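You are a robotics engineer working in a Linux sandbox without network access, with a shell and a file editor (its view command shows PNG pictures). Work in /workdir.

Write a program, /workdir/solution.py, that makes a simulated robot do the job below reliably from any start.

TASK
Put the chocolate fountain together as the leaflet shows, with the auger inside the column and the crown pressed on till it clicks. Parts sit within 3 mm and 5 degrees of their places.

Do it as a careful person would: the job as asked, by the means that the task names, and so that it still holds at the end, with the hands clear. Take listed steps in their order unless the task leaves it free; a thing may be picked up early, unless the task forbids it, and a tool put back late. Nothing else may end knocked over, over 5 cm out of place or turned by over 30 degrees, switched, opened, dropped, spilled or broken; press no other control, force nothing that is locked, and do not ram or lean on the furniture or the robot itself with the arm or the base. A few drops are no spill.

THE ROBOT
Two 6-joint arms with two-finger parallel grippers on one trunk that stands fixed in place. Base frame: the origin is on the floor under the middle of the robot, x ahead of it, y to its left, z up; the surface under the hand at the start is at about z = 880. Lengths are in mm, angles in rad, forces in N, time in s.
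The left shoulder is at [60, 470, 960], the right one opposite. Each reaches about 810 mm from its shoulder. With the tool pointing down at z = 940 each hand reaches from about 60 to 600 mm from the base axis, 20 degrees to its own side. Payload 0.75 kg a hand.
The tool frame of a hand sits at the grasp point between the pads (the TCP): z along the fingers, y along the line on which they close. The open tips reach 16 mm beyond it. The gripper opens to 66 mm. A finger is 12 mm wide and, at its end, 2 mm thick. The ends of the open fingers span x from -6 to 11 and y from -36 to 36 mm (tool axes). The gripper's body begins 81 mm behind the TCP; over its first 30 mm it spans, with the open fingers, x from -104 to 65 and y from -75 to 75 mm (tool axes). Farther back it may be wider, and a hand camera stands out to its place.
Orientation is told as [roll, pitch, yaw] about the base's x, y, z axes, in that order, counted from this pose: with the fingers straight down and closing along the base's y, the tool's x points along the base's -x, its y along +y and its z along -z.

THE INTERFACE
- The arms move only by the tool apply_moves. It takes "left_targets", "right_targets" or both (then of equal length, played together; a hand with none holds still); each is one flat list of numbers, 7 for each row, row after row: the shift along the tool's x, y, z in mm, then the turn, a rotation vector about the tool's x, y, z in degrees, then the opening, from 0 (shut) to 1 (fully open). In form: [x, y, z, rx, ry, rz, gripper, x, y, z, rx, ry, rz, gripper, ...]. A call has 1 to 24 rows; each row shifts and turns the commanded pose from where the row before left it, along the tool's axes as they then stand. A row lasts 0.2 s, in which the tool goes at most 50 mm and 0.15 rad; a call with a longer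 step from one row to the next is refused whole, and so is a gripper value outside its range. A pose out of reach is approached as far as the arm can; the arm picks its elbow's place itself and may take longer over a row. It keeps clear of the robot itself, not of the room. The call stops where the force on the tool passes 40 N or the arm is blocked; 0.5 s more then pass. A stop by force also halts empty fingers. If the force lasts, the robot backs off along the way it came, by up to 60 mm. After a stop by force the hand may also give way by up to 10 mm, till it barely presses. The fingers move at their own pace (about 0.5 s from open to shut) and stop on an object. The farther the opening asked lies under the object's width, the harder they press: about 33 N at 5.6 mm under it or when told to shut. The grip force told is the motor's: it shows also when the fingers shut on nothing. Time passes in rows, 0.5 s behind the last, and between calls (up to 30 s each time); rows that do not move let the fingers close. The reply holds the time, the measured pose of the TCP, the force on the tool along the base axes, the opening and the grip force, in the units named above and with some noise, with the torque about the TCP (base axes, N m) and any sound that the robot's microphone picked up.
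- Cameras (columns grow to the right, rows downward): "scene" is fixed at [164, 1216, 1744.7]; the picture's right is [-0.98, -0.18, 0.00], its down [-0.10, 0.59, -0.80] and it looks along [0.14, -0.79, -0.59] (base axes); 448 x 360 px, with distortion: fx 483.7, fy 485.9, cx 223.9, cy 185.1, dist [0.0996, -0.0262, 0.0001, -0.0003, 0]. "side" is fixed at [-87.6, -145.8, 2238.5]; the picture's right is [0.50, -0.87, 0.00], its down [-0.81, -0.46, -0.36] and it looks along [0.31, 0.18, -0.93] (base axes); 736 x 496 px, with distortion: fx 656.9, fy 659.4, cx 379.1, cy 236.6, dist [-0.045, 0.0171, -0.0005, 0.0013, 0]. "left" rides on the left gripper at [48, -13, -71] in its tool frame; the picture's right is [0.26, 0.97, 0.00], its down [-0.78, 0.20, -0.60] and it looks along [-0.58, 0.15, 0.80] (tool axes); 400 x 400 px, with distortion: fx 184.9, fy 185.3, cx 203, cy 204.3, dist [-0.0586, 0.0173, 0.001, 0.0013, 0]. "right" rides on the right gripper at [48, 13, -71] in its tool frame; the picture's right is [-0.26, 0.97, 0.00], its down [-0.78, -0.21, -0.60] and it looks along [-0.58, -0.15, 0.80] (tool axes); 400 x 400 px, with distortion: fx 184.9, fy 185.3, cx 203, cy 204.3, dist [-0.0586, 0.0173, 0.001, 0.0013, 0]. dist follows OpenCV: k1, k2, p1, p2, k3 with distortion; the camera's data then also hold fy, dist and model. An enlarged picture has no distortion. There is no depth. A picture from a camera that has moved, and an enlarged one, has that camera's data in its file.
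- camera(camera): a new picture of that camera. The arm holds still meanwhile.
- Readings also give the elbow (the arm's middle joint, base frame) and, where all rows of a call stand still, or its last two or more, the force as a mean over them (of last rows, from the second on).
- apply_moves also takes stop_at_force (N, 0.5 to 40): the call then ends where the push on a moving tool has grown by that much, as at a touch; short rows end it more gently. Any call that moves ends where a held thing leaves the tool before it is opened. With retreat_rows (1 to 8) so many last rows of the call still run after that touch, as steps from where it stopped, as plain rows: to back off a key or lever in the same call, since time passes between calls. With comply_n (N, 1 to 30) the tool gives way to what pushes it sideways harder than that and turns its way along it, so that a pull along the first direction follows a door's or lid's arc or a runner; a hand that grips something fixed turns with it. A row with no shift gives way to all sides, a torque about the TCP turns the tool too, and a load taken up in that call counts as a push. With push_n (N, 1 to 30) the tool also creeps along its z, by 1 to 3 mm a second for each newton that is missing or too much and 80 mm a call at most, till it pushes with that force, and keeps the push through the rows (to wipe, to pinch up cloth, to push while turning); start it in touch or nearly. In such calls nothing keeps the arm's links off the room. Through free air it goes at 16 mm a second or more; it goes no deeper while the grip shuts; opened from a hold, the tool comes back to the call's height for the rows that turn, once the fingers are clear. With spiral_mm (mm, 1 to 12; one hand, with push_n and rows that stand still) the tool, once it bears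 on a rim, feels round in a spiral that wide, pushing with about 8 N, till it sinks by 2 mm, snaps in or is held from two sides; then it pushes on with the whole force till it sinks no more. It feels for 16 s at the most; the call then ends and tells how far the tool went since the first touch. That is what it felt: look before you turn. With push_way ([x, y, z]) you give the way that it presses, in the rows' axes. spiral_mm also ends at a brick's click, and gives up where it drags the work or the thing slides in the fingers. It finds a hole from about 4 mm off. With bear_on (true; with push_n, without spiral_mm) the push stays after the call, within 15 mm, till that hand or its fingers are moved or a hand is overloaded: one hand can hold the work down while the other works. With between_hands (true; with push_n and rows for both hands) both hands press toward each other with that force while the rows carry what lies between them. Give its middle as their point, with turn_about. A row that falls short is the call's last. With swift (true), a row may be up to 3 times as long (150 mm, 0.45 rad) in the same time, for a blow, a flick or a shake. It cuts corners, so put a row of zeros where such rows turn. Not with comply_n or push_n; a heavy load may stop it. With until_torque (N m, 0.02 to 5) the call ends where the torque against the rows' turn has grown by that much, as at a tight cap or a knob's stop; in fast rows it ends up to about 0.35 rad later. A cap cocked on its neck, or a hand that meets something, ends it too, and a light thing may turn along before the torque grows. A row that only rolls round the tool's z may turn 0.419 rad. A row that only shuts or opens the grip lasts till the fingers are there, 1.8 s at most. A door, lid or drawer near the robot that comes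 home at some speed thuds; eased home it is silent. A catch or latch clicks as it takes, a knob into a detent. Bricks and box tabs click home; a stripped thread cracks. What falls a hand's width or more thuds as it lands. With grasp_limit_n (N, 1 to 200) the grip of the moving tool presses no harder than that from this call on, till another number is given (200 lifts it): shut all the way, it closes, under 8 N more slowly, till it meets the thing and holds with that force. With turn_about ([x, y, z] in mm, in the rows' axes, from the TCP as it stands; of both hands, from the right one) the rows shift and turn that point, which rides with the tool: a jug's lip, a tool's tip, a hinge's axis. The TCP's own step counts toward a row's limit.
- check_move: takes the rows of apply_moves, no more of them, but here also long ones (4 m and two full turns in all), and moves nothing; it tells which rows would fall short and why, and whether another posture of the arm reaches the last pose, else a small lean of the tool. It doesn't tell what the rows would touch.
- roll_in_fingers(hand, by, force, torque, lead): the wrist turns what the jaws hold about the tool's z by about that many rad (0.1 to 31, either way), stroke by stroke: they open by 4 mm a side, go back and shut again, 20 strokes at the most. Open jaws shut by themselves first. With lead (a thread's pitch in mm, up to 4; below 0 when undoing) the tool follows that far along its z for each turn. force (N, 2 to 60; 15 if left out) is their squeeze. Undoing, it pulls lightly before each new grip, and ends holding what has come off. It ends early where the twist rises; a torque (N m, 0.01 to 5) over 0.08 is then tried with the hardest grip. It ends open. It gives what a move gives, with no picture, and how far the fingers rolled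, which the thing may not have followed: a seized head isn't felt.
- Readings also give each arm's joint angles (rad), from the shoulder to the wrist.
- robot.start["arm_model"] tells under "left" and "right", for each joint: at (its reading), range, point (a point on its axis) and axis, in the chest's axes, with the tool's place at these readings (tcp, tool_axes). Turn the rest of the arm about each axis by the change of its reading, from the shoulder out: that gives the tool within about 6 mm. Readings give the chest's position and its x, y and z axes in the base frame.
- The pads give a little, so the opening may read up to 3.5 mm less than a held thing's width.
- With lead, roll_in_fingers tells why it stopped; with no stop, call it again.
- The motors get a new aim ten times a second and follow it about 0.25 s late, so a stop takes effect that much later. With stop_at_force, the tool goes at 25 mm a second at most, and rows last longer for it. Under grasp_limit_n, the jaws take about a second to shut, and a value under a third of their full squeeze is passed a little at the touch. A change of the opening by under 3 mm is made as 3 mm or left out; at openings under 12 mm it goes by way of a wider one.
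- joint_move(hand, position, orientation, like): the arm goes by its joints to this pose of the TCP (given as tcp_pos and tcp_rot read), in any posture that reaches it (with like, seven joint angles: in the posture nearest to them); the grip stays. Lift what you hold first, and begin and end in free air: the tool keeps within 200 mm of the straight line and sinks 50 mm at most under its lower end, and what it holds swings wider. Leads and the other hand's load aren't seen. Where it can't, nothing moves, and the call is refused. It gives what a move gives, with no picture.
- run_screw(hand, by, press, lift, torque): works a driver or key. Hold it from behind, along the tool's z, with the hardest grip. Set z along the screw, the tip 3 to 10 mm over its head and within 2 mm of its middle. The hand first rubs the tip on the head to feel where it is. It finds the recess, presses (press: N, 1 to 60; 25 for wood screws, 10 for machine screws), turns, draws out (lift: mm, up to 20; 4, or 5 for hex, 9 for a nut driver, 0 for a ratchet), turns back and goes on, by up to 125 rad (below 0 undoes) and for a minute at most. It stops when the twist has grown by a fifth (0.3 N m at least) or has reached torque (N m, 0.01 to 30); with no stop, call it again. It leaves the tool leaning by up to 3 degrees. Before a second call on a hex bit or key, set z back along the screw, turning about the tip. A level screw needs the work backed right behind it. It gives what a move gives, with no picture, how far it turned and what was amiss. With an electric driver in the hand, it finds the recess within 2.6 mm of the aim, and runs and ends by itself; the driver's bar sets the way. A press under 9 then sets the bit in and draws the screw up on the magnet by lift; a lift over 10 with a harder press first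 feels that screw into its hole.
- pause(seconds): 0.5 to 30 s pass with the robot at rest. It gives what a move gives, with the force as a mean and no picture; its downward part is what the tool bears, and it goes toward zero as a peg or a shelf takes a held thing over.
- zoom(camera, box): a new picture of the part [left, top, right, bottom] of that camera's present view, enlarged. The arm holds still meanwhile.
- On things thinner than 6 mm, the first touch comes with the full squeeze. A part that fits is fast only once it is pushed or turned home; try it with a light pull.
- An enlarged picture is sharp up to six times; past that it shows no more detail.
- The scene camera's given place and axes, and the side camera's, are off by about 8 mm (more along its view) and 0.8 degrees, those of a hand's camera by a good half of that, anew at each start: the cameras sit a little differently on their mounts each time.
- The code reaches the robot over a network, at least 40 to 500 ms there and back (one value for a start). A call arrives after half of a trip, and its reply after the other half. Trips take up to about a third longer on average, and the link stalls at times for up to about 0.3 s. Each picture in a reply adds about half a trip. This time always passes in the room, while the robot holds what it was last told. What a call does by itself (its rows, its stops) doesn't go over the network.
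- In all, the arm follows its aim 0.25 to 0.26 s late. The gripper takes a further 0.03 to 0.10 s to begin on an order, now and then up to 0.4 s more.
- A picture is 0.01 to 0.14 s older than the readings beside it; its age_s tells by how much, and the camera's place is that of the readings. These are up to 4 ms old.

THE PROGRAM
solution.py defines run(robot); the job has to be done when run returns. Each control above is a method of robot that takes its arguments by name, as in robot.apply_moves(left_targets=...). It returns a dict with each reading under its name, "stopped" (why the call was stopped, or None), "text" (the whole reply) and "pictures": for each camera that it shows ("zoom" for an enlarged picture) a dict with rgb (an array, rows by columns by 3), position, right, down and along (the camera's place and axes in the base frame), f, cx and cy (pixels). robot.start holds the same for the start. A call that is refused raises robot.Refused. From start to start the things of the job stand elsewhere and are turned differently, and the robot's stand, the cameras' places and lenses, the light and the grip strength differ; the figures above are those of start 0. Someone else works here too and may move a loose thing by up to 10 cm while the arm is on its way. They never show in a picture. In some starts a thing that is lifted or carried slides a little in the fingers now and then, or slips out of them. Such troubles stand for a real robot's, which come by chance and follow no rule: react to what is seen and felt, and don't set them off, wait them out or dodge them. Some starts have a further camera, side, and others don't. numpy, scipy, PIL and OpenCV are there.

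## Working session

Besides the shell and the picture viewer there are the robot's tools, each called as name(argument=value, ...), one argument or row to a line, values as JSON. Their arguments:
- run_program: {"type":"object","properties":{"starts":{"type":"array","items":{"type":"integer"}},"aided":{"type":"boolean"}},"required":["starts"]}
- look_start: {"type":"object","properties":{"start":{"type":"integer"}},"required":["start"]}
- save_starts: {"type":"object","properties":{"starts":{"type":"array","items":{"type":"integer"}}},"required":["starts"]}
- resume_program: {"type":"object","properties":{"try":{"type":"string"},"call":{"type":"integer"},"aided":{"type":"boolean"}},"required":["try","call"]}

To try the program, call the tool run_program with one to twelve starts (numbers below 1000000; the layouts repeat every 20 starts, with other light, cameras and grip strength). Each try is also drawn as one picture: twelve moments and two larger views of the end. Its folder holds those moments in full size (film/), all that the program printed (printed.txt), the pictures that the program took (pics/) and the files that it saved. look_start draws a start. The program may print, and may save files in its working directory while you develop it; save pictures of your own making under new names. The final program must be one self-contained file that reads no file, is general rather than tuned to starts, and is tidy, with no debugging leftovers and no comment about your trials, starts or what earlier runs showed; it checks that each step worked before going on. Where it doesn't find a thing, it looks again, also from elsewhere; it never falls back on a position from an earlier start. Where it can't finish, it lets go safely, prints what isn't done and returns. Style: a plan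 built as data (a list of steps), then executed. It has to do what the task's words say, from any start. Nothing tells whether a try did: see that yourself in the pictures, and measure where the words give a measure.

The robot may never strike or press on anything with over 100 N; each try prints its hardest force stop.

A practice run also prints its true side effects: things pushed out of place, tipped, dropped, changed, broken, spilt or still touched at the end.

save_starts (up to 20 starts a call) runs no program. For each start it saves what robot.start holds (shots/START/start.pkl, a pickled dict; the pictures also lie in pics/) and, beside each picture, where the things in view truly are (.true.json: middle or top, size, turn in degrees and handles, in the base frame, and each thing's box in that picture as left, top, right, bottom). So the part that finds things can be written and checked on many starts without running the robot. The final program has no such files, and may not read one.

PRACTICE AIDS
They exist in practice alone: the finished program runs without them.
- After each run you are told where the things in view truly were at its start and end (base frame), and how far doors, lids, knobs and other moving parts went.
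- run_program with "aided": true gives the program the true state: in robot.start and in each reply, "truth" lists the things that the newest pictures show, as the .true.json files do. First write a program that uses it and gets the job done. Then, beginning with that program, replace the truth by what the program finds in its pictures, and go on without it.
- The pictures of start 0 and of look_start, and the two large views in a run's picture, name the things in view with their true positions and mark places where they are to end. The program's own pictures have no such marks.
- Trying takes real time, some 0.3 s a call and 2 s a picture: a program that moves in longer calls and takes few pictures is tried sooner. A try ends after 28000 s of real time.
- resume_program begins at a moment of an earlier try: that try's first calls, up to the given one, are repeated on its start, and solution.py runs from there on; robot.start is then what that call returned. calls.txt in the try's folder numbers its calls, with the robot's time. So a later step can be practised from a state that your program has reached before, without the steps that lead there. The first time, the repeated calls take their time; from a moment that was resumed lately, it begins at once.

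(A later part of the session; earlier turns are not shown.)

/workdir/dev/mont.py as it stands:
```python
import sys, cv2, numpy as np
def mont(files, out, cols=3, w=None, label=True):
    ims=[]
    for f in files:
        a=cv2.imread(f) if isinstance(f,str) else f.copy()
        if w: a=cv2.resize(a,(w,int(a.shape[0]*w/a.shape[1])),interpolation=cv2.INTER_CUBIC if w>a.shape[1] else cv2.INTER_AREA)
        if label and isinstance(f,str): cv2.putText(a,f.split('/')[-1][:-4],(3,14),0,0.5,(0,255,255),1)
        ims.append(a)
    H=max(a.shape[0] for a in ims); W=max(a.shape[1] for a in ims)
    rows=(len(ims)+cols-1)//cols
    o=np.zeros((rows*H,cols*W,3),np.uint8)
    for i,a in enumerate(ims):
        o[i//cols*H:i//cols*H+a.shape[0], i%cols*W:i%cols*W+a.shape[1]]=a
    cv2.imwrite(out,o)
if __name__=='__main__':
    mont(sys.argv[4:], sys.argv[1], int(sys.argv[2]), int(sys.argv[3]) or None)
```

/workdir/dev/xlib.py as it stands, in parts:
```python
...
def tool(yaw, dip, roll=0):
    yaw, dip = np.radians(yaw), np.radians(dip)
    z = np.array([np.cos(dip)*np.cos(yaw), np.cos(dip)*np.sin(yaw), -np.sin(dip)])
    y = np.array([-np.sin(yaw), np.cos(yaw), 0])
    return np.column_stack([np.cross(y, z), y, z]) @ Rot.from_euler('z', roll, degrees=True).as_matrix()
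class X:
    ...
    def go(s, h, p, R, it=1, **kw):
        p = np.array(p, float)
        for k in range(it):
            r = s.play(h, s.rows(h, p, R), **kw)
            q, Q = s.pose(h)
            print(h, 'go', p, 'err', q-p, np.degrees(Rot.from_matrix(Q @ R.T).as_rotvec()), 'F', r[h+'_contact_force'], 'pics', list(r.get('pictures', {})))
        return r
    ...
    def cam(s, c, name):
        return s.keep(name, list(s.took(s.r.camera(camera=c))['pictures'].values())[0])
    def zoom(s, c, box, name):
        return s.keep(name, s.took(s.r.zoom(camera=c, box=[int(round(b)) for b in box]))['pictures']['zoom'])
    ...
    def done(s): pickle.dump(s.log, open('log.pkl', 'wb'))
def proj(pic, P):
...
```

run_program(
  starts=[0],
  aided=true,
)

```text
start 0: the program ran to its end; ended at 39 s after 39 calls; force stops 0; side effects: none; picture: runs/004_start0/film.png
truly, at the start (base frame, mm): fountain base middle [390.0, 150.0, 936.0], turned -90.0 degrees; fountain basin middle [345.0, 473.0, 903.0], turned -87.0 degrees; fountain auger middle [299.0, 331.0, 961.0], turned -87.0 degrees; fountain column middle [564.0, 185.0, 966.0], turned 108.0 degrees; large fountain tier middle [402.0, -51.0, 903.0], turned -90.0 degrees; medium fountain tier middle [304.0, -160.0, 902.0], turned -90.0 degrees; small fountain tier middle [426.0, -199.0, 901.0], turned -90.0 degrees; fountain crown middle [285.0, -30.0, 899.0], turned -90.0 degrees; blue tray middle [360.0, -115.0, 886.0], turned -90.0 degrees; leaflet middle [578.0, -115.0, 1013.0], turned -90.0 degrees; blue tray middle [355.0, 433.0, 891.0], turned -87.0 degrees; kitchen scale tare button middle [514.0, 485.0, 899.0], slid to -0.0 (shut 0.0, open 2.0); chocolate chip jar middle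 [727.0, 129.0, 1236.0], turned -90.0 degrees; jar lid middle [550.0, -380.0, 972.0], turned -80.0 degrees; cracker bag middle [727.0, 202.0, 994.0], turned -90.0 degrees
truly, at the end (base frame, mm): fountain base middle [390.0, 150.0, 936.0], turned -90.0 degrees; fountain basin middle [345.0, 473.0, 903.0], turned -87.0 degrees; fountain auger middle [299.0, 331.0, 961.0], turned -87.0 degrees; fountain column middle [564.0, 185.0, 966.0], turned 108.0 degrees; large fountain tier middle [402.0, -51.0, 903.0], turned -90.0 degrees; medium fountain tier middle [304.0, -160.0, 902.0], turned -90.0 degrees; small fountain tier middle [426.0, -199.0, 901.0], turned -90.0 degrees; fountain crown middle [285.0, -30.0, 899.0], turned -90.0 degrees; blue tray middle [360.0, -115.0, 886.0], turned -90.0 degrees; blue tray middle [355.0, 433.0, 891.0], turned -87.0 degrees; leaflet middle [578.0, -115.0, 1013.0], turned -90.0 degrees; jar lid middle [550.0, -380.0, 972.0], turned -80.0 degrees; kitchen scale tare button middle [514.0, 485.0, 899.0], slid to -0.0 (shut 0.0, open 2.0); popping corn jar middle [550.0, -380.0, 927.0], turned -80.0 degrees
truly, parts that move: kitchen scale tare button slides from 0 (shut) to 2 (open) mm: -0 at the start, -0 to -0 on the way, -0 at the end
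0, 1.236, 0.0, 1.829, 0.855] 14.5 13.6
(0, 2, 0) [306.1, 186.7, 1121.4] [0.021, 0.017, -0.004] [3.1, -5.6, 2.7] [0.857, 0.098, 0.0, 1.243, 0.0, 1.827, 0.852] 15.5 14.6
(0, -2, 0) [306.1, 186.8, 1121.3] [0.021, 0.017, -0.004] [2.0, -2.5, 0.8] [0.857, 0.098, 0.0, 1.243, 0.0, 1.827, 0.852] 16.5 15.6
(0, -2, 0) [306.1, 186.8, 1121.4] [0.021, 0.016, -0.004] [-0.3, 0.4, -1.9] [0.857, 0.098, 0.0, 1.243, 0.0, 1.827, 0.852] 17.4 16.5
(0, -2, 0) [306.1, 186.8, 1121.5] [0.021, 0.016, -0.004] [-1.8, 3.3, -3.0] [0.857, 0.098, 0.0, 1.243, 0.0, 1.827, 0.852] 18.4 17.6
(0, -2, 0) [306.3, 185.1, 1123.0] [0.018, 0.012, -0.002] [-2.9, 5.2, -4.3] [0.859, 0.099, 0.0, 1.234, 0.0, 1.829, 0.857] 19.4 18.6
(0, -2, 0) [305.8, 183.2, 1123.0] [0.018, 0.012, 0.0] [-3.2, 5.4, -3.8] [0.862, 0.105, 0.0, 1.229, 0.0, 1.831, 0.86] 20.4 19.6
(0, 0, 2) [306.0, 182.7, 1123.0] [0.016, 0.012, -0.002] [0.0, 0.9, 1.3] [0.862, 0.106, 0.0, 1.227, 0.0, 1.829, 0.86] 21.3 20.5
(0, 0, 2) [307.1, 181.5, 1122.8] [0.01, 0.007, -0.002] [1.1, -1.0, 1.9] [0.862, 0.106, 0.0, 1.227, 0.0, 1.822, 0.86] 22.3 21.5
(0, 0, 2) [307.3, 181.3, 1120.8] [0.01, 0.007, -0.002] [1.0, -1.3, 2.0] [0.862, 0.106, 0.0, 1.234, 0.0, 1.815, 0.86] 23.3 22.5
(0, 0, 2) [307.3, 181.2, 1116.5] [0.014, 0.01, -0.002] [3.3, -2.2, 3.0] [0.864, 0.106, 0.0, 1.25, 0.0, 1.805, 0.86] 24.2 23.5
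(0, 0, 2) [307.7, 180.7, 1115.4] [0.014, 0.01, -0.002] [2.3, -2.0, 2.4] [0.864, 0.106, 0.0, 1.253, 0.0, 1.801, 0.86] 25.2 24.4
(0, 0, -2) [307.6, 180.7, 1115.1] [0.016, 0.012, -0.002] [0.0, 0.6, -1.0] [0.864, 0.106, 0.0, 1.255, 0.0, 1.801, 0.86] 26.2 25.2
(0, 0, -2) [306.5, 182.1, 1116.9] [0.019, 0.014, -0.001] [-3.1, 3.9, -3.0] [0.864, 0.106, 0.0, 1.248, 0.0, 1.812, 0.86] 27.2 26.1
(0, 0, -2) [306.1, 182.0, 1117.6] [0.019, 0.015, -0.001] [-2.2, 3.6, -3.8] [0.864, 0.106, 0.0, 1.244, 0.0, 1.815, 0.86] 28.1 27.0
(0, 0, -2) [306.2, 182.2, 1120.2] [0.018, 0.014, -0.002] [-3.0, 4.9, -4.0] [0.864, 0.106, 0.0, 1.236, 0.0, 1.822, 0.86] 29.1 28.0
(0, 0, -2) [306.0, 182.3, 1122.8] [0.016, 0.012, -0.002] [-3.7, 4.6, -3.1] [0.864, 0.106, 0.0, 1.227, 0.0, 1.829, 0.86] 30.1 29.1
right go [ 250. -200. 1150.] err [-0.8 -1.   0.7] [-0.    0.15 -0.36] F [1.3, 2.8, 2.2] pics []
right go [ 250. -200. 1150.] err [-0.3 -0.5  0.2] [0.36 0.04 0.33] F [0.7, 2.6, 2.2] pics []
left go [ 270.  290. 1150.] err [ 0.  -1.7  0.1] [-0.12  0.16  0.25] F [1.2, -2.2, 3.4] pics []
left go [ 270.  290. 1150.] err [-0.7 -1.7 -0.2] [-0.06 -0.06 -0.38] F [1.9, -2.0, 3.0] pics []
40.68346619606018
```

```bash
cd /workdir/runs/004_start0; head -45 printed.txt | cut -c1-400; python3 ../../dev/mont.py ../../dev/m.png 3 600 l0.png r0.png s0.png d0.png
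```

```text
/workdir/runs/004_start0 True
[{'name': 'fountain base', 'centre': [390.0, 150.0, 936.0], 'size': [160.0, 160.0, 112.0], 'yaw': -90.0, 'tilt': 0, 'foot_top_z': [880.0, 992.0]}, {'name': 'fountain basin', 'centre': [345.0, 473.0, 903.0], 'size': [183.0, 183.0, 36.0], 'yaw': -87.0, 'tilt': 0, 'foot_top_z': [885.0, 921.0]}, {'name': 'fountain auger', 'centre': [299.0, 331.0, 961.0], 'size': [26.0, 26.0, 152.0], 'yaw': -87.0, 'til
clock: 0.9
left_tcp_pos: [305.8, 180.4, 1123.0]
left_tcp_rot: [0.016, 0.012, -0.002]
left_contact_force: [0.4, -0.9, 0.0]
left_mean force: [0.27, -0.14, -0.39]
left_torque: [0.02, -0.04, 0.03]
left_grip_width: 66.0
left_gripper_force: 0.0
left_joint angles: [0.867, 0.11, 0.0, 1.222, 0.0, 1.831, 0.864]
left_elbow: [119.9, 400.0, 1252.1]
right_tcp_pos: [283.2, -57.1, 1121.9]
right_tcp_rot: [-0.019, 0.01, 0.007]
right_contact_force: [0.8, 0.8, 1.0]
right_mean force: [0.84, 1.89, 1.4]
right_torque: [-0.02, 0.04, -0.03]
right_grip_width: 66.0
right_gripper_force: 0.2
right_joint angles: [1.075, 0.543, 0.0, 0.559, 0.0, 2.061, 1.068]
right_elbow: [157.9, -289.1, 1185.8]
left joints allow a turn about the tool's z of: [3.84, -2.094]
chest position: [0.1, -0.1, 960.0]
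chest axes: [[1.0, 0.0, 0.0], [0.0, 1.0, 0.0], [0.0, 0.0, 1.0]]
[] 0.9413819313049316
(2, 0, 0) [305.7, 180.4, 1123.0] [0.016, 0.012, -0.002] [1.3, -1.6, 1.2] [0.867, 0.11, 0.0, 1.222, 0.0, 1.831, 0.864] 1.9 1.8
(2, 0, 0) [305.5, 180.7, 1122.1] [0.017, 0.014, -0.002] [4.2, -3.8, 3.0] [0.867, 0.11, 0.0, 1.223, 0.0, 1.831, 0.864] 2.9 2.8
(2, 0, 0) [303.5, 180.8, 1120.2] [0.023, 0.017, -0.002] [4.0, -3.7, 3.3] [0.871, 0.108, 0.0, 1.236, 0.0, 1.827, 0.869] 3.9 3.7
(2, 0, 0) [301.2, 180.8, 1120.2] [0.023, 0.017, -0.002] [4.8, -4.5, 4.8] [0.876, 0.103, 0.0, 1.241, 0.0, 1.827, 0.874] 4.8 4.6
(2, 0, 0) [298.8, 180.8, 1120.3] [0.023, 0.017, -0.002] [4.9, -4.8, 3.3] [0.881, 0.098, 0.0, 1.248, 0.0, 1.826, 0.878] 5.8 5.6
(-2, 0, 0) [298.8, 180.8, 1120.3] [0.023, 0.017, -0.002] [0.4, -0.7, -0.8] [0.881, 0.098, 0.0, 1.248, 0.0, 1.826, 0.878] 6.8 6.6
(-2, 0, 0) [298.8, 180.9, 1120.4] [0.023, 0.017, -0.002] [-0.3, -0.5, -0.9] [0.881, 0.096, 0.0, 1.248, 0.0, 1.826, 0.878] 7.7 7.5
(-2, 0, 0) [299.3, 180.9, 1121.4] [0.019, 0.015, -0.003] [-3.7, 3.3, -3.4] [0.88, 0.096, 0.0, 1.244, 0.0, 1.826, 0.876] 8.7 8.3
(-2, 0, 0) [300.7, 181.3, 1123.0] [0.017, 0.012, -0.004] [-3.5, 3.3, -2.8] [0.876, 0.098, 0.0, 1.237, 0.0, 1.827, 0.873] 9.6 9.2
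(-2, 0, 0) [302.3, 180.4, 1123.0] [0.017, 0.012, -0.004] [-3.9, 3.7, -3.3] [0.874, 0.103, 0.0, 1.23, 0.0, 1.829, 0.869] 10.6 10.1
(0, 2, 0) [303.4, 181.2, 1123.2] [0.017, 0.012, -0.004] [-2.6, 2.1, -1.4] [0.871, 0.105, 0.0, 1.229, 0.0, 1.829, 0.866] 11.6 10.9
(0, 2, 0) [304.6, 182.2, 1122.9] [0.015, 0.012, -0.004] [1.4, -2.2, 1.9] [0.866, 0.105, 0.0, 1.229, 0.0, 1.829, 0.862] 12.6 11.9
(0, 2, 0) [305.7, 183.6, 1122.7] [0.017, 0.014, -0.003] [1.7, -4.7, 2.5] [0.862, 0.105, 0.0, 1.23, 0.0, 1.829, 0.859] 13.6 12.7
(0, 2, 0) [306.4, 184.7, 1121.4] [0.021, 0.017, -0.004] [3.7, -4.6, 2.8] [0.859, 0.103, 0.0, 1.236, 0.0, 1.829, 0.855] 14.5 13.6
(0, 2, 0) [306.1, 186.7, 1121.4] [0.021, 0.017, -0.004] [3.1, -5.6, 2.7] [0.857, 0.098, 0.0, 1.243, 0.0, 1.827, 0.852] 15.5 14.6
(0, -2, 0) [306.1, 186.8, 1121.3] [0.021, 0.017, -0.004] [2.0, -2.5, 0.8] [0.857, 0.098, 0.0, 1.243, 0.0, 1.827, 0.852] 16.5 15.6
(0, -2, 0) [306.1, 186.8, 1121.4] [0.021, 0.016, -0.004] [-0.3, 0.4, -1.9] [0.857, 0.098, 0.0, 1.243, 0.0, 1.827, 0.852] 17.4 16.5
(0, -2, 0) [306.1, 186.8, 1121.5] [0.021, 0.016, -0.004] [-1.8, 3.3, -3.0] [0.857, 0.098, 0.0, 1.243, 0.0, 1.827, 0.852] 18.4 17.6
(0, -2, 0) [306.3, 185.1, 1123.0] [0.018, 0.012, -0.002] [-2.9, 5.2, -4.3] [0.859, 0.099, 0.0, 1.234, 0.0, 1.829, 0.857] 19.4 18.6
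(0, -2, 0) [305.8, 183.2, 1123.0] [0.018, 0.012, 0.0] [-3.2, 5.4, -3.8] [0.862, 0.105, 0.0, 1.229, 0.0, 1.831, 0.86] 20.4 19.6
```

View /workdir/dev/m.png

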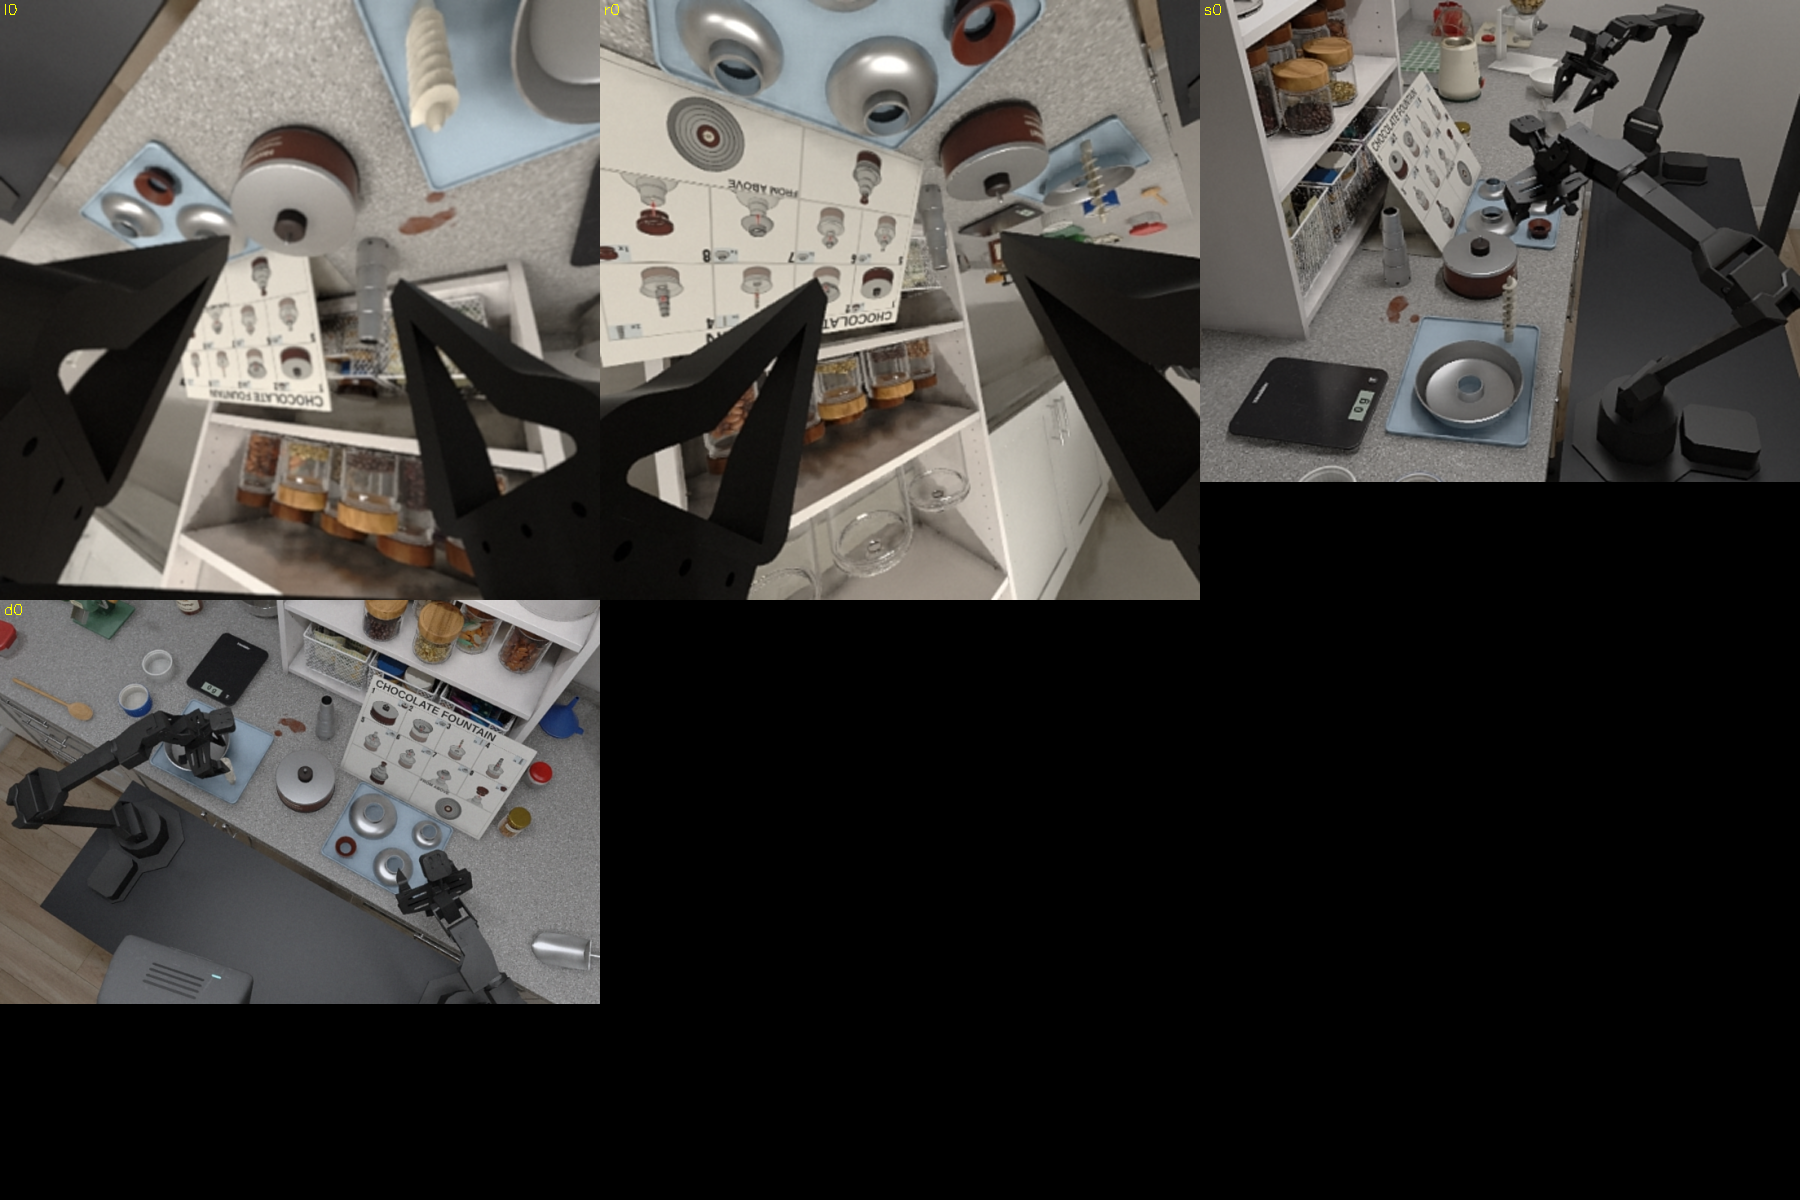

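```bash
cd /workdir; cat >> dev/xlib.py <<'EOF'
def box_on(pic, pts, pad=1.15, least=66):
    uv = proj(pic, pts); lo, hi = uv.min(0), uv.max(0); c = (lo+hi)/2
    H, W = pic['rgb'].shape[:2]
    h = max((hi-lo)[1]*pad, (hi-lo)[0]*pad*H/W, least*H/400)/2; w = h*W/H
    c = np.clip(c, [w, h], [W-w, H-h])
    return [max(0,c[0]-w), max(0,c[1]-h), min(W,c[0]+w), min(H,c[1]+h)]
def cyl(c, r, z0, z1):
    a = np.linspace(0, 2*np.pi, 24)
    return np.vstack([np.column_stack([c[0]+r*np.cos(a), c[1]+r*np.sin(a), np.full(24, z)]) for z in (z0, z1)])
SH = {'left': np.array([60., 470, 960]), 'right': np.array([60., -470, 960])}
def radial(h, p): return np.degrees(np.arctan2(p[1]-SH[h][1], p[0]-SH[h][0]))
def back(c, yaw, d, z): return np.array([c[0]-d*np.cos(np.radians(yaw)), c[1]-d*np.sin(np.radians(yaw)), z])
EOF
cat > dev/e2.py <<'EOF'
def run(robot):
    x = X(robot)
    T = {t['name']: np.array(t['centre']) for t in robot.start['truth']}
    def tiles(h, name, regions):
        f = x.cam(h, name)
        for i, pts in enumerate(regions):
            x.zoom(h, box_on(f, pts), f'{name}_{i}')
    # gripper shape, seen by the other hand and the fixed cameras
    x.go('left', [330,120,1200], tool(0,90))
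    x.go('right', [270,-130,1230], tool(70,37))
    f = x.cam('right','g0'); x.zoom('right',[100,100,300,300],'g0z')
    for c in ('scene','side'):
        f = x.cam(c,'g'+c); x.zoom(c, box_on(f, cyl([330,120],100,1180,1400)), 'g'+c+'z')
    x.go('left', [330,120,1200], tool(-90,90))
    f = x.cam('right','g1'); x.zoom('right',[100,100,300,300],'g1z')
    for c in ('scene','side'):
        f = x.cam(c,'h'+c); x.zoom(c, box_on(f, cyl([330,120],100,1180,1400)), 'h'+c+'z')
    x.go('left', [200,400,1200], tool(-30,70))
    # base
    c = T['fountain base']; yaw = radial('right', c)
    x.go('right', back(c,yaw,60,1100), tool(yaw,52))
    x.go('right', back(c,yaw,30,985), tool(yaw,52), it=2)
    tiles('right','base',[cyl(c,25,950,995), cyl(c,10,975,995)])
    x.go('right', back(c,yaw,150,1020), tool(yaw,60), it=1)
    tiles('right','basefar',[cyl(c,82,880,995),cyl(c,25,950,995)])
    x.go('right', back(c,yaw,150,1100), tool(yaw,60), it=1)
    for n,r in (('large fountain tier',66),('medium fountain tier',53),('small fountain tier',41),('fountain crown',28)):
        c = T[n]; yaw = radial('right', c); k = n.split()[0] if 'tier' in n else 'crown'
        x.go('right', back(c,yaw,70,1040), tool(yaw,70))
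        x.go('right', back(c,yaw,85,945), tool(yaw,65))
        tiles('right',k,[cyl(c,r,885,921),cyl(c,30,900,921)])
        x.go('right', back(c,yaw,-20,985), tool(yaw,90))
        tiles('right',k+'top',[cyl(c,r,885,921),cyl(c,30,900,921)])
        x.go('right', back(c,yaw,70,1040), tool(yaw,70))
    # basin
    c = T['fountain basin']; yaw = radial('left', c)
    x.go('left', back(c,yaw,-20,1080), tool(yaw,90))
    tiles('left','basintop',[cyl(c,92,885,921),cyl(c,28,885,921)])
    x.go('left', back(c,yaw,40,945), tool(yaw,75))
    tiles('left','basin',[cyl(c,28,885,921)])
    x.go('left', back(c,yaw,40,1150), tool(yaw,75))
    c = T['fountain auger']; yaw = radial('left', c)
    x.go('left', back(c,yaw,70,1150), tool(yaw,60))
    x.go('left', back(c,yaw,50,1030), tool(yaw,60))
    tiles('left','auger',[cyl(c,14,885,1037),cyl(c,14,990,1037),cyl(c,14,940,995),cyl(c,14,885,940)])
    x.go('left', back(c,yaw,70,1150), tool(yaw,60))
    c = T['fountain column']; yaw = radial('left', c)
    x.go('left', back(c,yaw,100,1170), tool(yaw,60))
    x.go('left', back(c,yaw,70,1020), tool(yaw,55))
    tiles('left','column',[cyl(c,30,880,1052),cyl(c,22,995,1052),cyl(c,26,935,1000),cyl(c,30,880,940)])
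    x.go('left', back(c,yaw,100,1170), tool(yaw,60))
    x.done()
EOF
cat dev/xlib.py dev/e2.py > solution.py
```

```text
(no output)
```

run_program(
  starts=[0],
  aided=true,
)

```text
start 0: the program ran to its end; ended at 80 s after 91 calls; force stops 0; side effects: none; picture: runs/005_start0/film.png
truly, at the start (base frame, mm): fountain base middle [390.0, 150.0, 936.0], turned -90.0 degrees; fountain basin middle [345.0, 473.0, 903.0], turned -87.0 degrees; fountain auger middle [299.0, 331.0, 961.0], turned -87.0 degrees; fountain column middle [564.0, 185.0, 966.0], turned 108.0 degrees; large fountain tier middle [402.0, -51.0, 903.0], turned -90.0 degrees; medium fountain tier middle [304.0, -160.0, 902.0], turned -90.0 degrees; small fountain tier middle [426.0, -199.0, 901.0], turned -90.0 degrees; fountain crown middle [285.0, -30.0, 899.0], turned -90.0 degrees; blue tray middle [360.0, -115.0, 886.0], turned -90.0 degrees; leaflet middle [578.0, -115.0, 1013.0], turned -90.0 degrees; blue tray middle [355.0, 433.0, 891.0], turned -87.0 degrees; kitchen scale tare button middle [514.0, 485.0, 899.0], slid to -0.0 (shut 0.0, open 2.0); chocolate chip jar middle [727.0, 129.0, 1236.0], turned -90.0 degrees; jar lid middle [550.0, -380.0, 972.0], turned -80.0 degrees; cracker bag middle [727.0, 202.0, 994.0], turned -90.0 degrees
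truly, at the end (base frame, mm): fountain base middle [390.0, 150.0, 936.0], turned -90.0 degrees; fountain basin middle [345.0, 473.0, 903.0], turned -87.0 degrees; fountain auger middle [299.0, 331.0, 961.0], turned -87.0 degrees; fountain column middle [564.0, 185.0, 966.0], turned 108.0 degrees; large fountain tier middle [402.0, -51.0, 903.0], turned -90.0 degrees; medium fountain tier middle [304.0, -160.0, 902.0], turned -90.0 degrees; small fountain tier middle [426.0, -199.0, 901.0], turned -90.0 degrees; fountain crown middle [285.0, -30.0, 899.0], turned -90.0 degrees; blue tray middle [360.0, -115.0, 886.0], turned -90.0 degrees; chocolate chip jar middle [727.0, 129.0, 1236.0], turned -90.0 degrees; wooden jar lid middle [727.0, 129.0, 1288.0], turned -90.0 degrees; cracker bag middle [727.0, 202.0, 994.0], turned -90.0 degrees; leaflet middle [578.0, -115.0, 1013.0], turned -90.0 degrees; jar lid middle [748.0, 88.0, 1044.0], turned -90.0 degrees; cracker bag middle [753.0, 281.0, 989.0], turned -85.0 degrees; pecan jar middle [800.0, 284.0, 1250.0], turned -90.0 degrees
truly, parts that move: kitchen scale tare button slides from 0 (shut) to 2 (open) mm: -0 at the start, -0 to -0 on the way, -0 at the end; top right pantry counter drawer slides from 0 (shut) to 705 (open) mm: 0 at the start, 0 to 0 on the way, 0 at the end
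  945.  ] err [-1.25 -1.15  2.6 ] [ 0.24  0.14 -0.06] F [2.0, 2.2, -0.1] pics []
right go [414.65 -35.51 985.  ] err [ 0.05 -1.69  0.7 ] [ 0.24 -0.34 -0.3 ] F [-5.3, -7.2, -2.5] pics []
right go [ 357.74 -105.23 1040.  ] err [ 1.96  0.73 -1.6 ] [-0.6   0.35  0.06] F [3.2, 3.0, 1.6] pics []
right go [ 260.71 -215.01 1040.  ] err [ 1.19 -0.49  1.1 ] [ 0.85 -0.4   0.08] F [1.6, 2.1, 0.4] pics []
right go [ 251.43 -226.79  945.  ] err [ 0.67 -0.51  4.1 ] [ 0.35 -0.54  0.13] F [0.6, -0.7, 1.1] pics []
right go [ 316.37 -144.28  985.  ] err [-3.77 -3.62 -4.8 ] [-0.22  0.18 -0.11] F [-2.4, -3.0, -1.2] pics []
right go [ 260.71 -215.01 1040.  ] err [ 1.19  3.71 -0.8 ] [-0.33  0.6   0.21] F [1.6, 3.2, 1.5] pics []
right go [ 369.74 -240.65 1040.  ] err [-4.84 -1.85 -1.  ] [0.2  0.01 0.27] F [-2.2, -1.6, -1.2] pics []
right go [ 357.69 -249.58  945.  ] err [4.71 4.58 7.4 ] [ 0.36 -0.49 -0.08] F [0.3, -0.8, 1.1] pics []
right go [ 442.07 -187.1   985.  ] err [-0.87 -3.   -7.8 ] [ 0.02  0.16 -0.02] F [-5.1, -3.4, -1.7] pics []
right go [ 369.74 -240.65 1040.  ] err [ 3.86  0.75 -2.2 ] [-0.63  0.68 -0.06] F [3.6, 1.8, 2.2] pics []
right go [ 253.13  -92.32 1040.  ] err [-1.43 -3.98  3.  ] [ 0.03 -0.56 -0.58] F [-1.7, -2.8, -2.6] pics []
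right go [ 246.3  -105.68  945.  ] err [1.2  5.08 7.2 ] [ 0.38 -0.6   0.22] F [-0.3, -0.3, 1.5] pics []
right go [294.11 -12.19 985.  ] err [-3.71 -0.41 -9.2 ] [-0.2   0.23  0.4 ] F [-2.8, -5.3, -0.5] pics []
right go [ 253.13  -92.32 1040.  ] err [ 2.67  3.12 -1.3 ] [-0.82  0.42 -0.01] F [0.7, 3.7, 1.6] pics []
left go [ 365.    473.21 1080.  ] err [-3.6  -3.91  0.6 ] [-0.52  0.51 -0.89] F [-2.6, -0.4, -2.8] pics []
left go [305.   472.58 945.  ] err [ 7.4  -0.68  3.4 ] [0.11 0.05 0.23] F [4.6, -0.3, 0.7] pics []
left go [ 305.    472.58 1150.  ] err [-4.3   1.82 -6.1 ] [ 0.11 -0.12  0.4 ] F [-2.8, -1.6, -3.3] pics []
left go [ 238.49  366.19 1150.  ] err [1.21 1.11 4.1 ] [ 0.23 -0.49  0.25] F [1.7, -0.1, 3.8] pics []
left go [ 255.78  356.14 1030.  ] err [ 1.82 -0.94  2.5 ] [-0.03 -0.34 -0.04] F [0.6, 0.9, 2.0] pics []
left go [ 238.49  366.19 1150.  ] err [ 0.41 -0.09 -6.8 ] [ 0.13  0.63 -0.13] F [-1.5, -0.1, -3.2] pics []
left go [ 476.95  234.22 1170.  ] err [-1.25  2.68  2.3 ] [ 0.42  0.33 -0.02] F [-4.8, 2.9, -3.6] pics []
left go [ 503.07  219.46 1020.  ] err [ 3.33 -3.96  4.7 ] [-0.45 -0.41  0.13] F [0.5, 0.4, 2.0] pics []
left go [ 476.95  234.22 1170.  ] err [-3.25 -2.22 -9.6 ] [ 0.27  0.68 -0.08] F [-3.1, 1.6, -3.6] pics []
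```

```bash
cd /workdir/runs/005_start0 && python3 ../../dev/mont.py ../../dev/m.png 4 450 g0.png g0z.png g1.png g1z.png gscenez.png gsidez.png hscenez.png hsidez.png
```

```text
(no output)
```

View /workdir/dev/m.png

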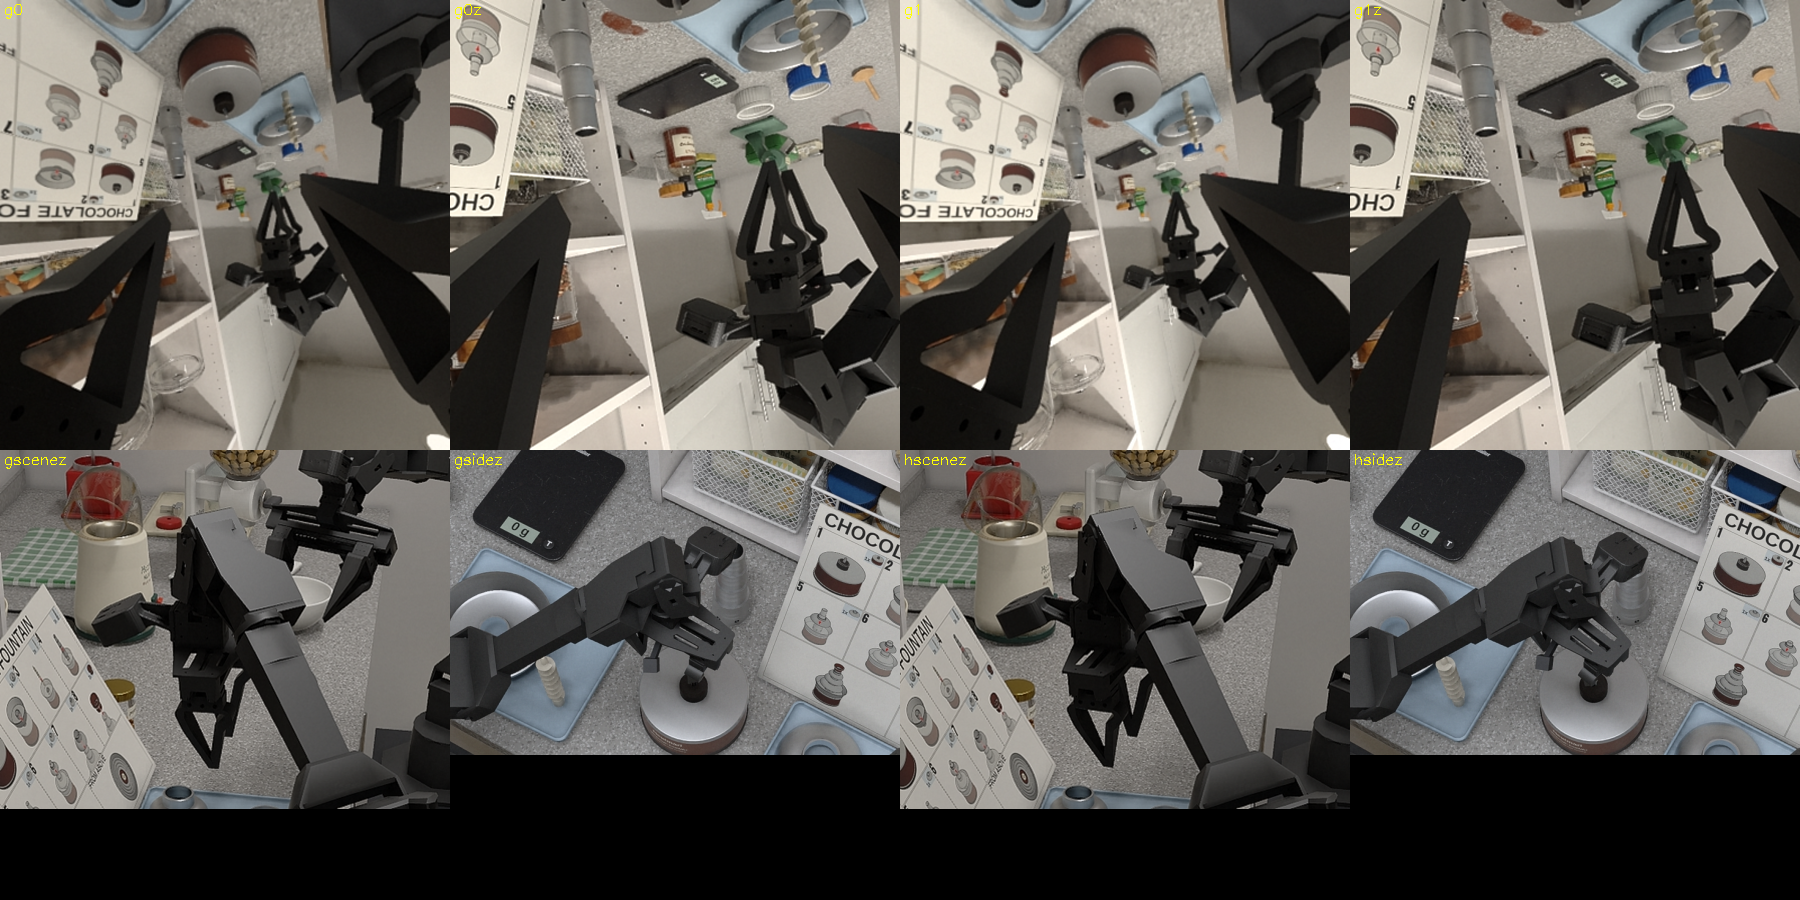

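```bash
cd /workdir/runs/005_start0; head -12 printed.txt; python3 - <<'EOF'
import pickle
L=pickle.load(open('log.pkl','rb'))
for r in L[:12]:
    if 'left_tcp_pos' in r: print(r['text'][:900].replace('\n',' | '),'\n')
EOF
python3 - <<'EOF'
import sys; sys.path.insert(0,'/workdir/dev')
from mont import mont
import cv2
def L(n):
    a=cv2.rotate(cv2.imread(f'/workdir/runs/005_start0/{n}.png'),cv2.ROTATE_180); cv2.putText(a,n,(3,14),0,0.5,(0,255,255),1); return a
mont([L(n) for n in 'base base_0 base_1 basefar_0 basintop_0 basintop_1 basin_0 auger_0 auger_1 auger_2 auger_3 column_0'.split()],'/workdir/dev/m.png',4,450)
mont([L(n) for n in 'column_1 column_2 column_3 large_0 largetop_0 medium_0 mediumtop_0 small_0 smalltop_0 crown_0 crowntop_0 large_1'.split()],'/workdir/dev/m2.png',4,450)
EOF
```

```text
left go [ 330.  120. 1200.] err [ -5.4  18.  -19.6] [ 0.23  0.23 -0.  ] F [-3.8, 6.1, -6.3] pics []
right go [ 270. -130. 1230.] err [ 0.  -1.6 -1.5] [-0.29  0.37 -0.07] F [2.1, 3.2, 4.1] pics []
left go [ 330.  120. 1200.] err [ -5.1  17.  -18.3] [-0.01 -0.18 81.12] F [-2.2, 3.4, -4.0] pics []
left go [ 200.  400. 1200.] err [-0.5  1.8 -3.4] [-0.73 -0.5  -0.51] F [0.6, -1.2, 2.2] pics []
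right go [ 361.81   97.04 1100.  ] err [4.39 1.26 3.3 ] [ 0.09 -0.3  -0.04] F [-3.8, -7.7, -3.9] pics []
right go [375.9  123.52 985.  ] err [-1.4   0.88  6.6 ] [ 0.34 -0.43  0.13] F [0.4, 0.5, 2.0] pics []
right go [375.9  123.52 985.  ] err [-3.2   2.58 -1.3 ] [0.3  0.35 0.09] F [-0.4, -1.0, 1.2] pics []
right go [ 319.52   17.59 1020.  ] err [  0.38   1.21 -11.5 ] [-0.81  0.38 -0.24] F [2.4, 6.0, 0.4] pics []
right go [ 319.52   17.59 1100.  ] err [-1.52 -3.39 -4.9 ] [-0.69  0.36  0.25] F [-1.3, 0.5, -1.6] pics []
right go [ 357.74 -105.23 1040.  ] err [2.86 2.83 6.  ] [ 0.6  -0.35 -0.15] F [3.9, 4.5, 1.2] pics []
right go [ 348.25 -116.85  945.  ] err [-1.25 -1.15  2.6 ] [ 0.24  0.14 -0.06] F [2.0, 2.2, -0.1] pics []
right go [414.65 -35.51 985.  ] err [ 0.05 -1.69  0.7 ] [ 0.24 -0.34 -0.3 ] F [-5.3, -7.2, -2.5] pics []
clock: 1.3 | left_tcp_pos: [324.6, 138.0, 1180.4] | left_tcp_rot: [0.004, 0.004, 0.0] | left_contact_force: [-3.8, 6.1, -6.3] | left_torque: [-0.01, -0.07, -0.05] | left_grip_width: 66.0 | left_gripper_force: 0.0 | left_joint angles: [0.897, 0.435, 0.0, 0.52, 0.002, 2.192, 0.897] | left_elbow: [173.0, 328.8, 1206.9] | left hand out of reach, approached as far as the arm can: row 3 (row 3: joint 5 at its end (1 is at the shoulder); short by 27.0 mm and 0.0 rad) | right_tcp_pos: [283.2, -57.2, 1121.9] | right_tcp_rot: [-0.019, 0.009, 0.007] | right_contact_force: [1.3, 2.4, 1.2] | right_torque: [-0.07, 0.02, 0.02] | right_grip_width: 66.0 | right_gripper_force: 0.1 | right_joint angles: [1.075, 0.543, 0.0, 0.559, 0.0, 2.061, 1.068] | right_elbow: [157.9, -289.1, 1185.8] | left joints allow a turn about the tool's z of: [3.84, -2.094] | chest position: [0.1, -0.1, 960.0] | chest axes: [[1.0, 0.0, 0.0], [0.0, 1.0, 0.0], [0.0, 0.0, 

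clock: 4.8 | left_tcp_pos: [324.7, 137.5, 1180.8] | left_tcp_rot: [0.002, 0.004, 0.0] | left_contact_force: [-4.3, 5.2, -5.2] | left_torque: [0.01, -0.07, -0.02] | left_grip_width: 66.0 | left_gripper_force: 0.1 | left_joint angles: [0.897, 0.44, 0.0, 0.51, 0.002, 2.196, 0.897] | left_elbow: [173.0, 328.0, 1206.0] | right_tcp_pos: [270.0, -131.6, 1228.5] | right_tcp_rot: [0.007, -0.918, 1.215] | right_contact_force: [2.1, 3.2, 4.1] | right_torque: [-0.09, 0.04, -0.02] | right_grip_width: 66.0 | right_gripper_force: 0.0 | right_joint angles: [0.881, -0.333, 0.0, 1.609, 0.321, 1.0, -0.386] | right_elbow: [33.0, -502.1, 1263.1] | right joints allow a turn about the tool's z of: [3.316, -2.618] | chest position: [0.1, -0.1, 960.0] | chest axes: [[1.0, 0.0, 0.0], [0.0, 1.0, 0.0], [0.0, 0.0, 1.0]] 

clock: 8.5 | left_tcp_pos: [324.9, 137.0, 1181.7] | left_tcp_rot: [0.002, -0.002, -0.155] | left_contact_force: [-2.2, 3.4, -4.0] | left_torque: [0.0, -0.02, 0.03] | left_grip_width: 66.0 | left_gripper_force: 0.0 | left_joint angles: [0.901, 0.445, 0.0, 0.497, -0.003, 2.199, 0.742] | left_elbow: [173.9, 326.9, 1205.2] | left hand out of reach, approached as far as the arm can: row 2 (row 2: joint 5 at its end (1 is at the shoulder); short by 3.0 mm and 0.052 rad) | right_tcp_pos: [269.3, -131.5, 1228.5] | right_tcp_rot: [0.012, -0.92, 1.213] | right_contact_force: [1.9, 2.7, 4.1] | right_torque: [-0.08, 0.06, 0.0] | right_grip_width: 66.0 | right_gripper_force: 0.1 | right_joint angles: [0.881, -0.335, 0.0, 1.613, 0.326, 0.998, -0.389] | right_elbow: [33.0, -503.0, 1263.1] | left joints allow a turn about the tool's z of: [3.665, -2.269] | chest position: [0.1, -0.1, 960.0] | chest axes: [[1.0, 0.0, 0.0], [0.0, 1.0, 0.0], [0. 
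```

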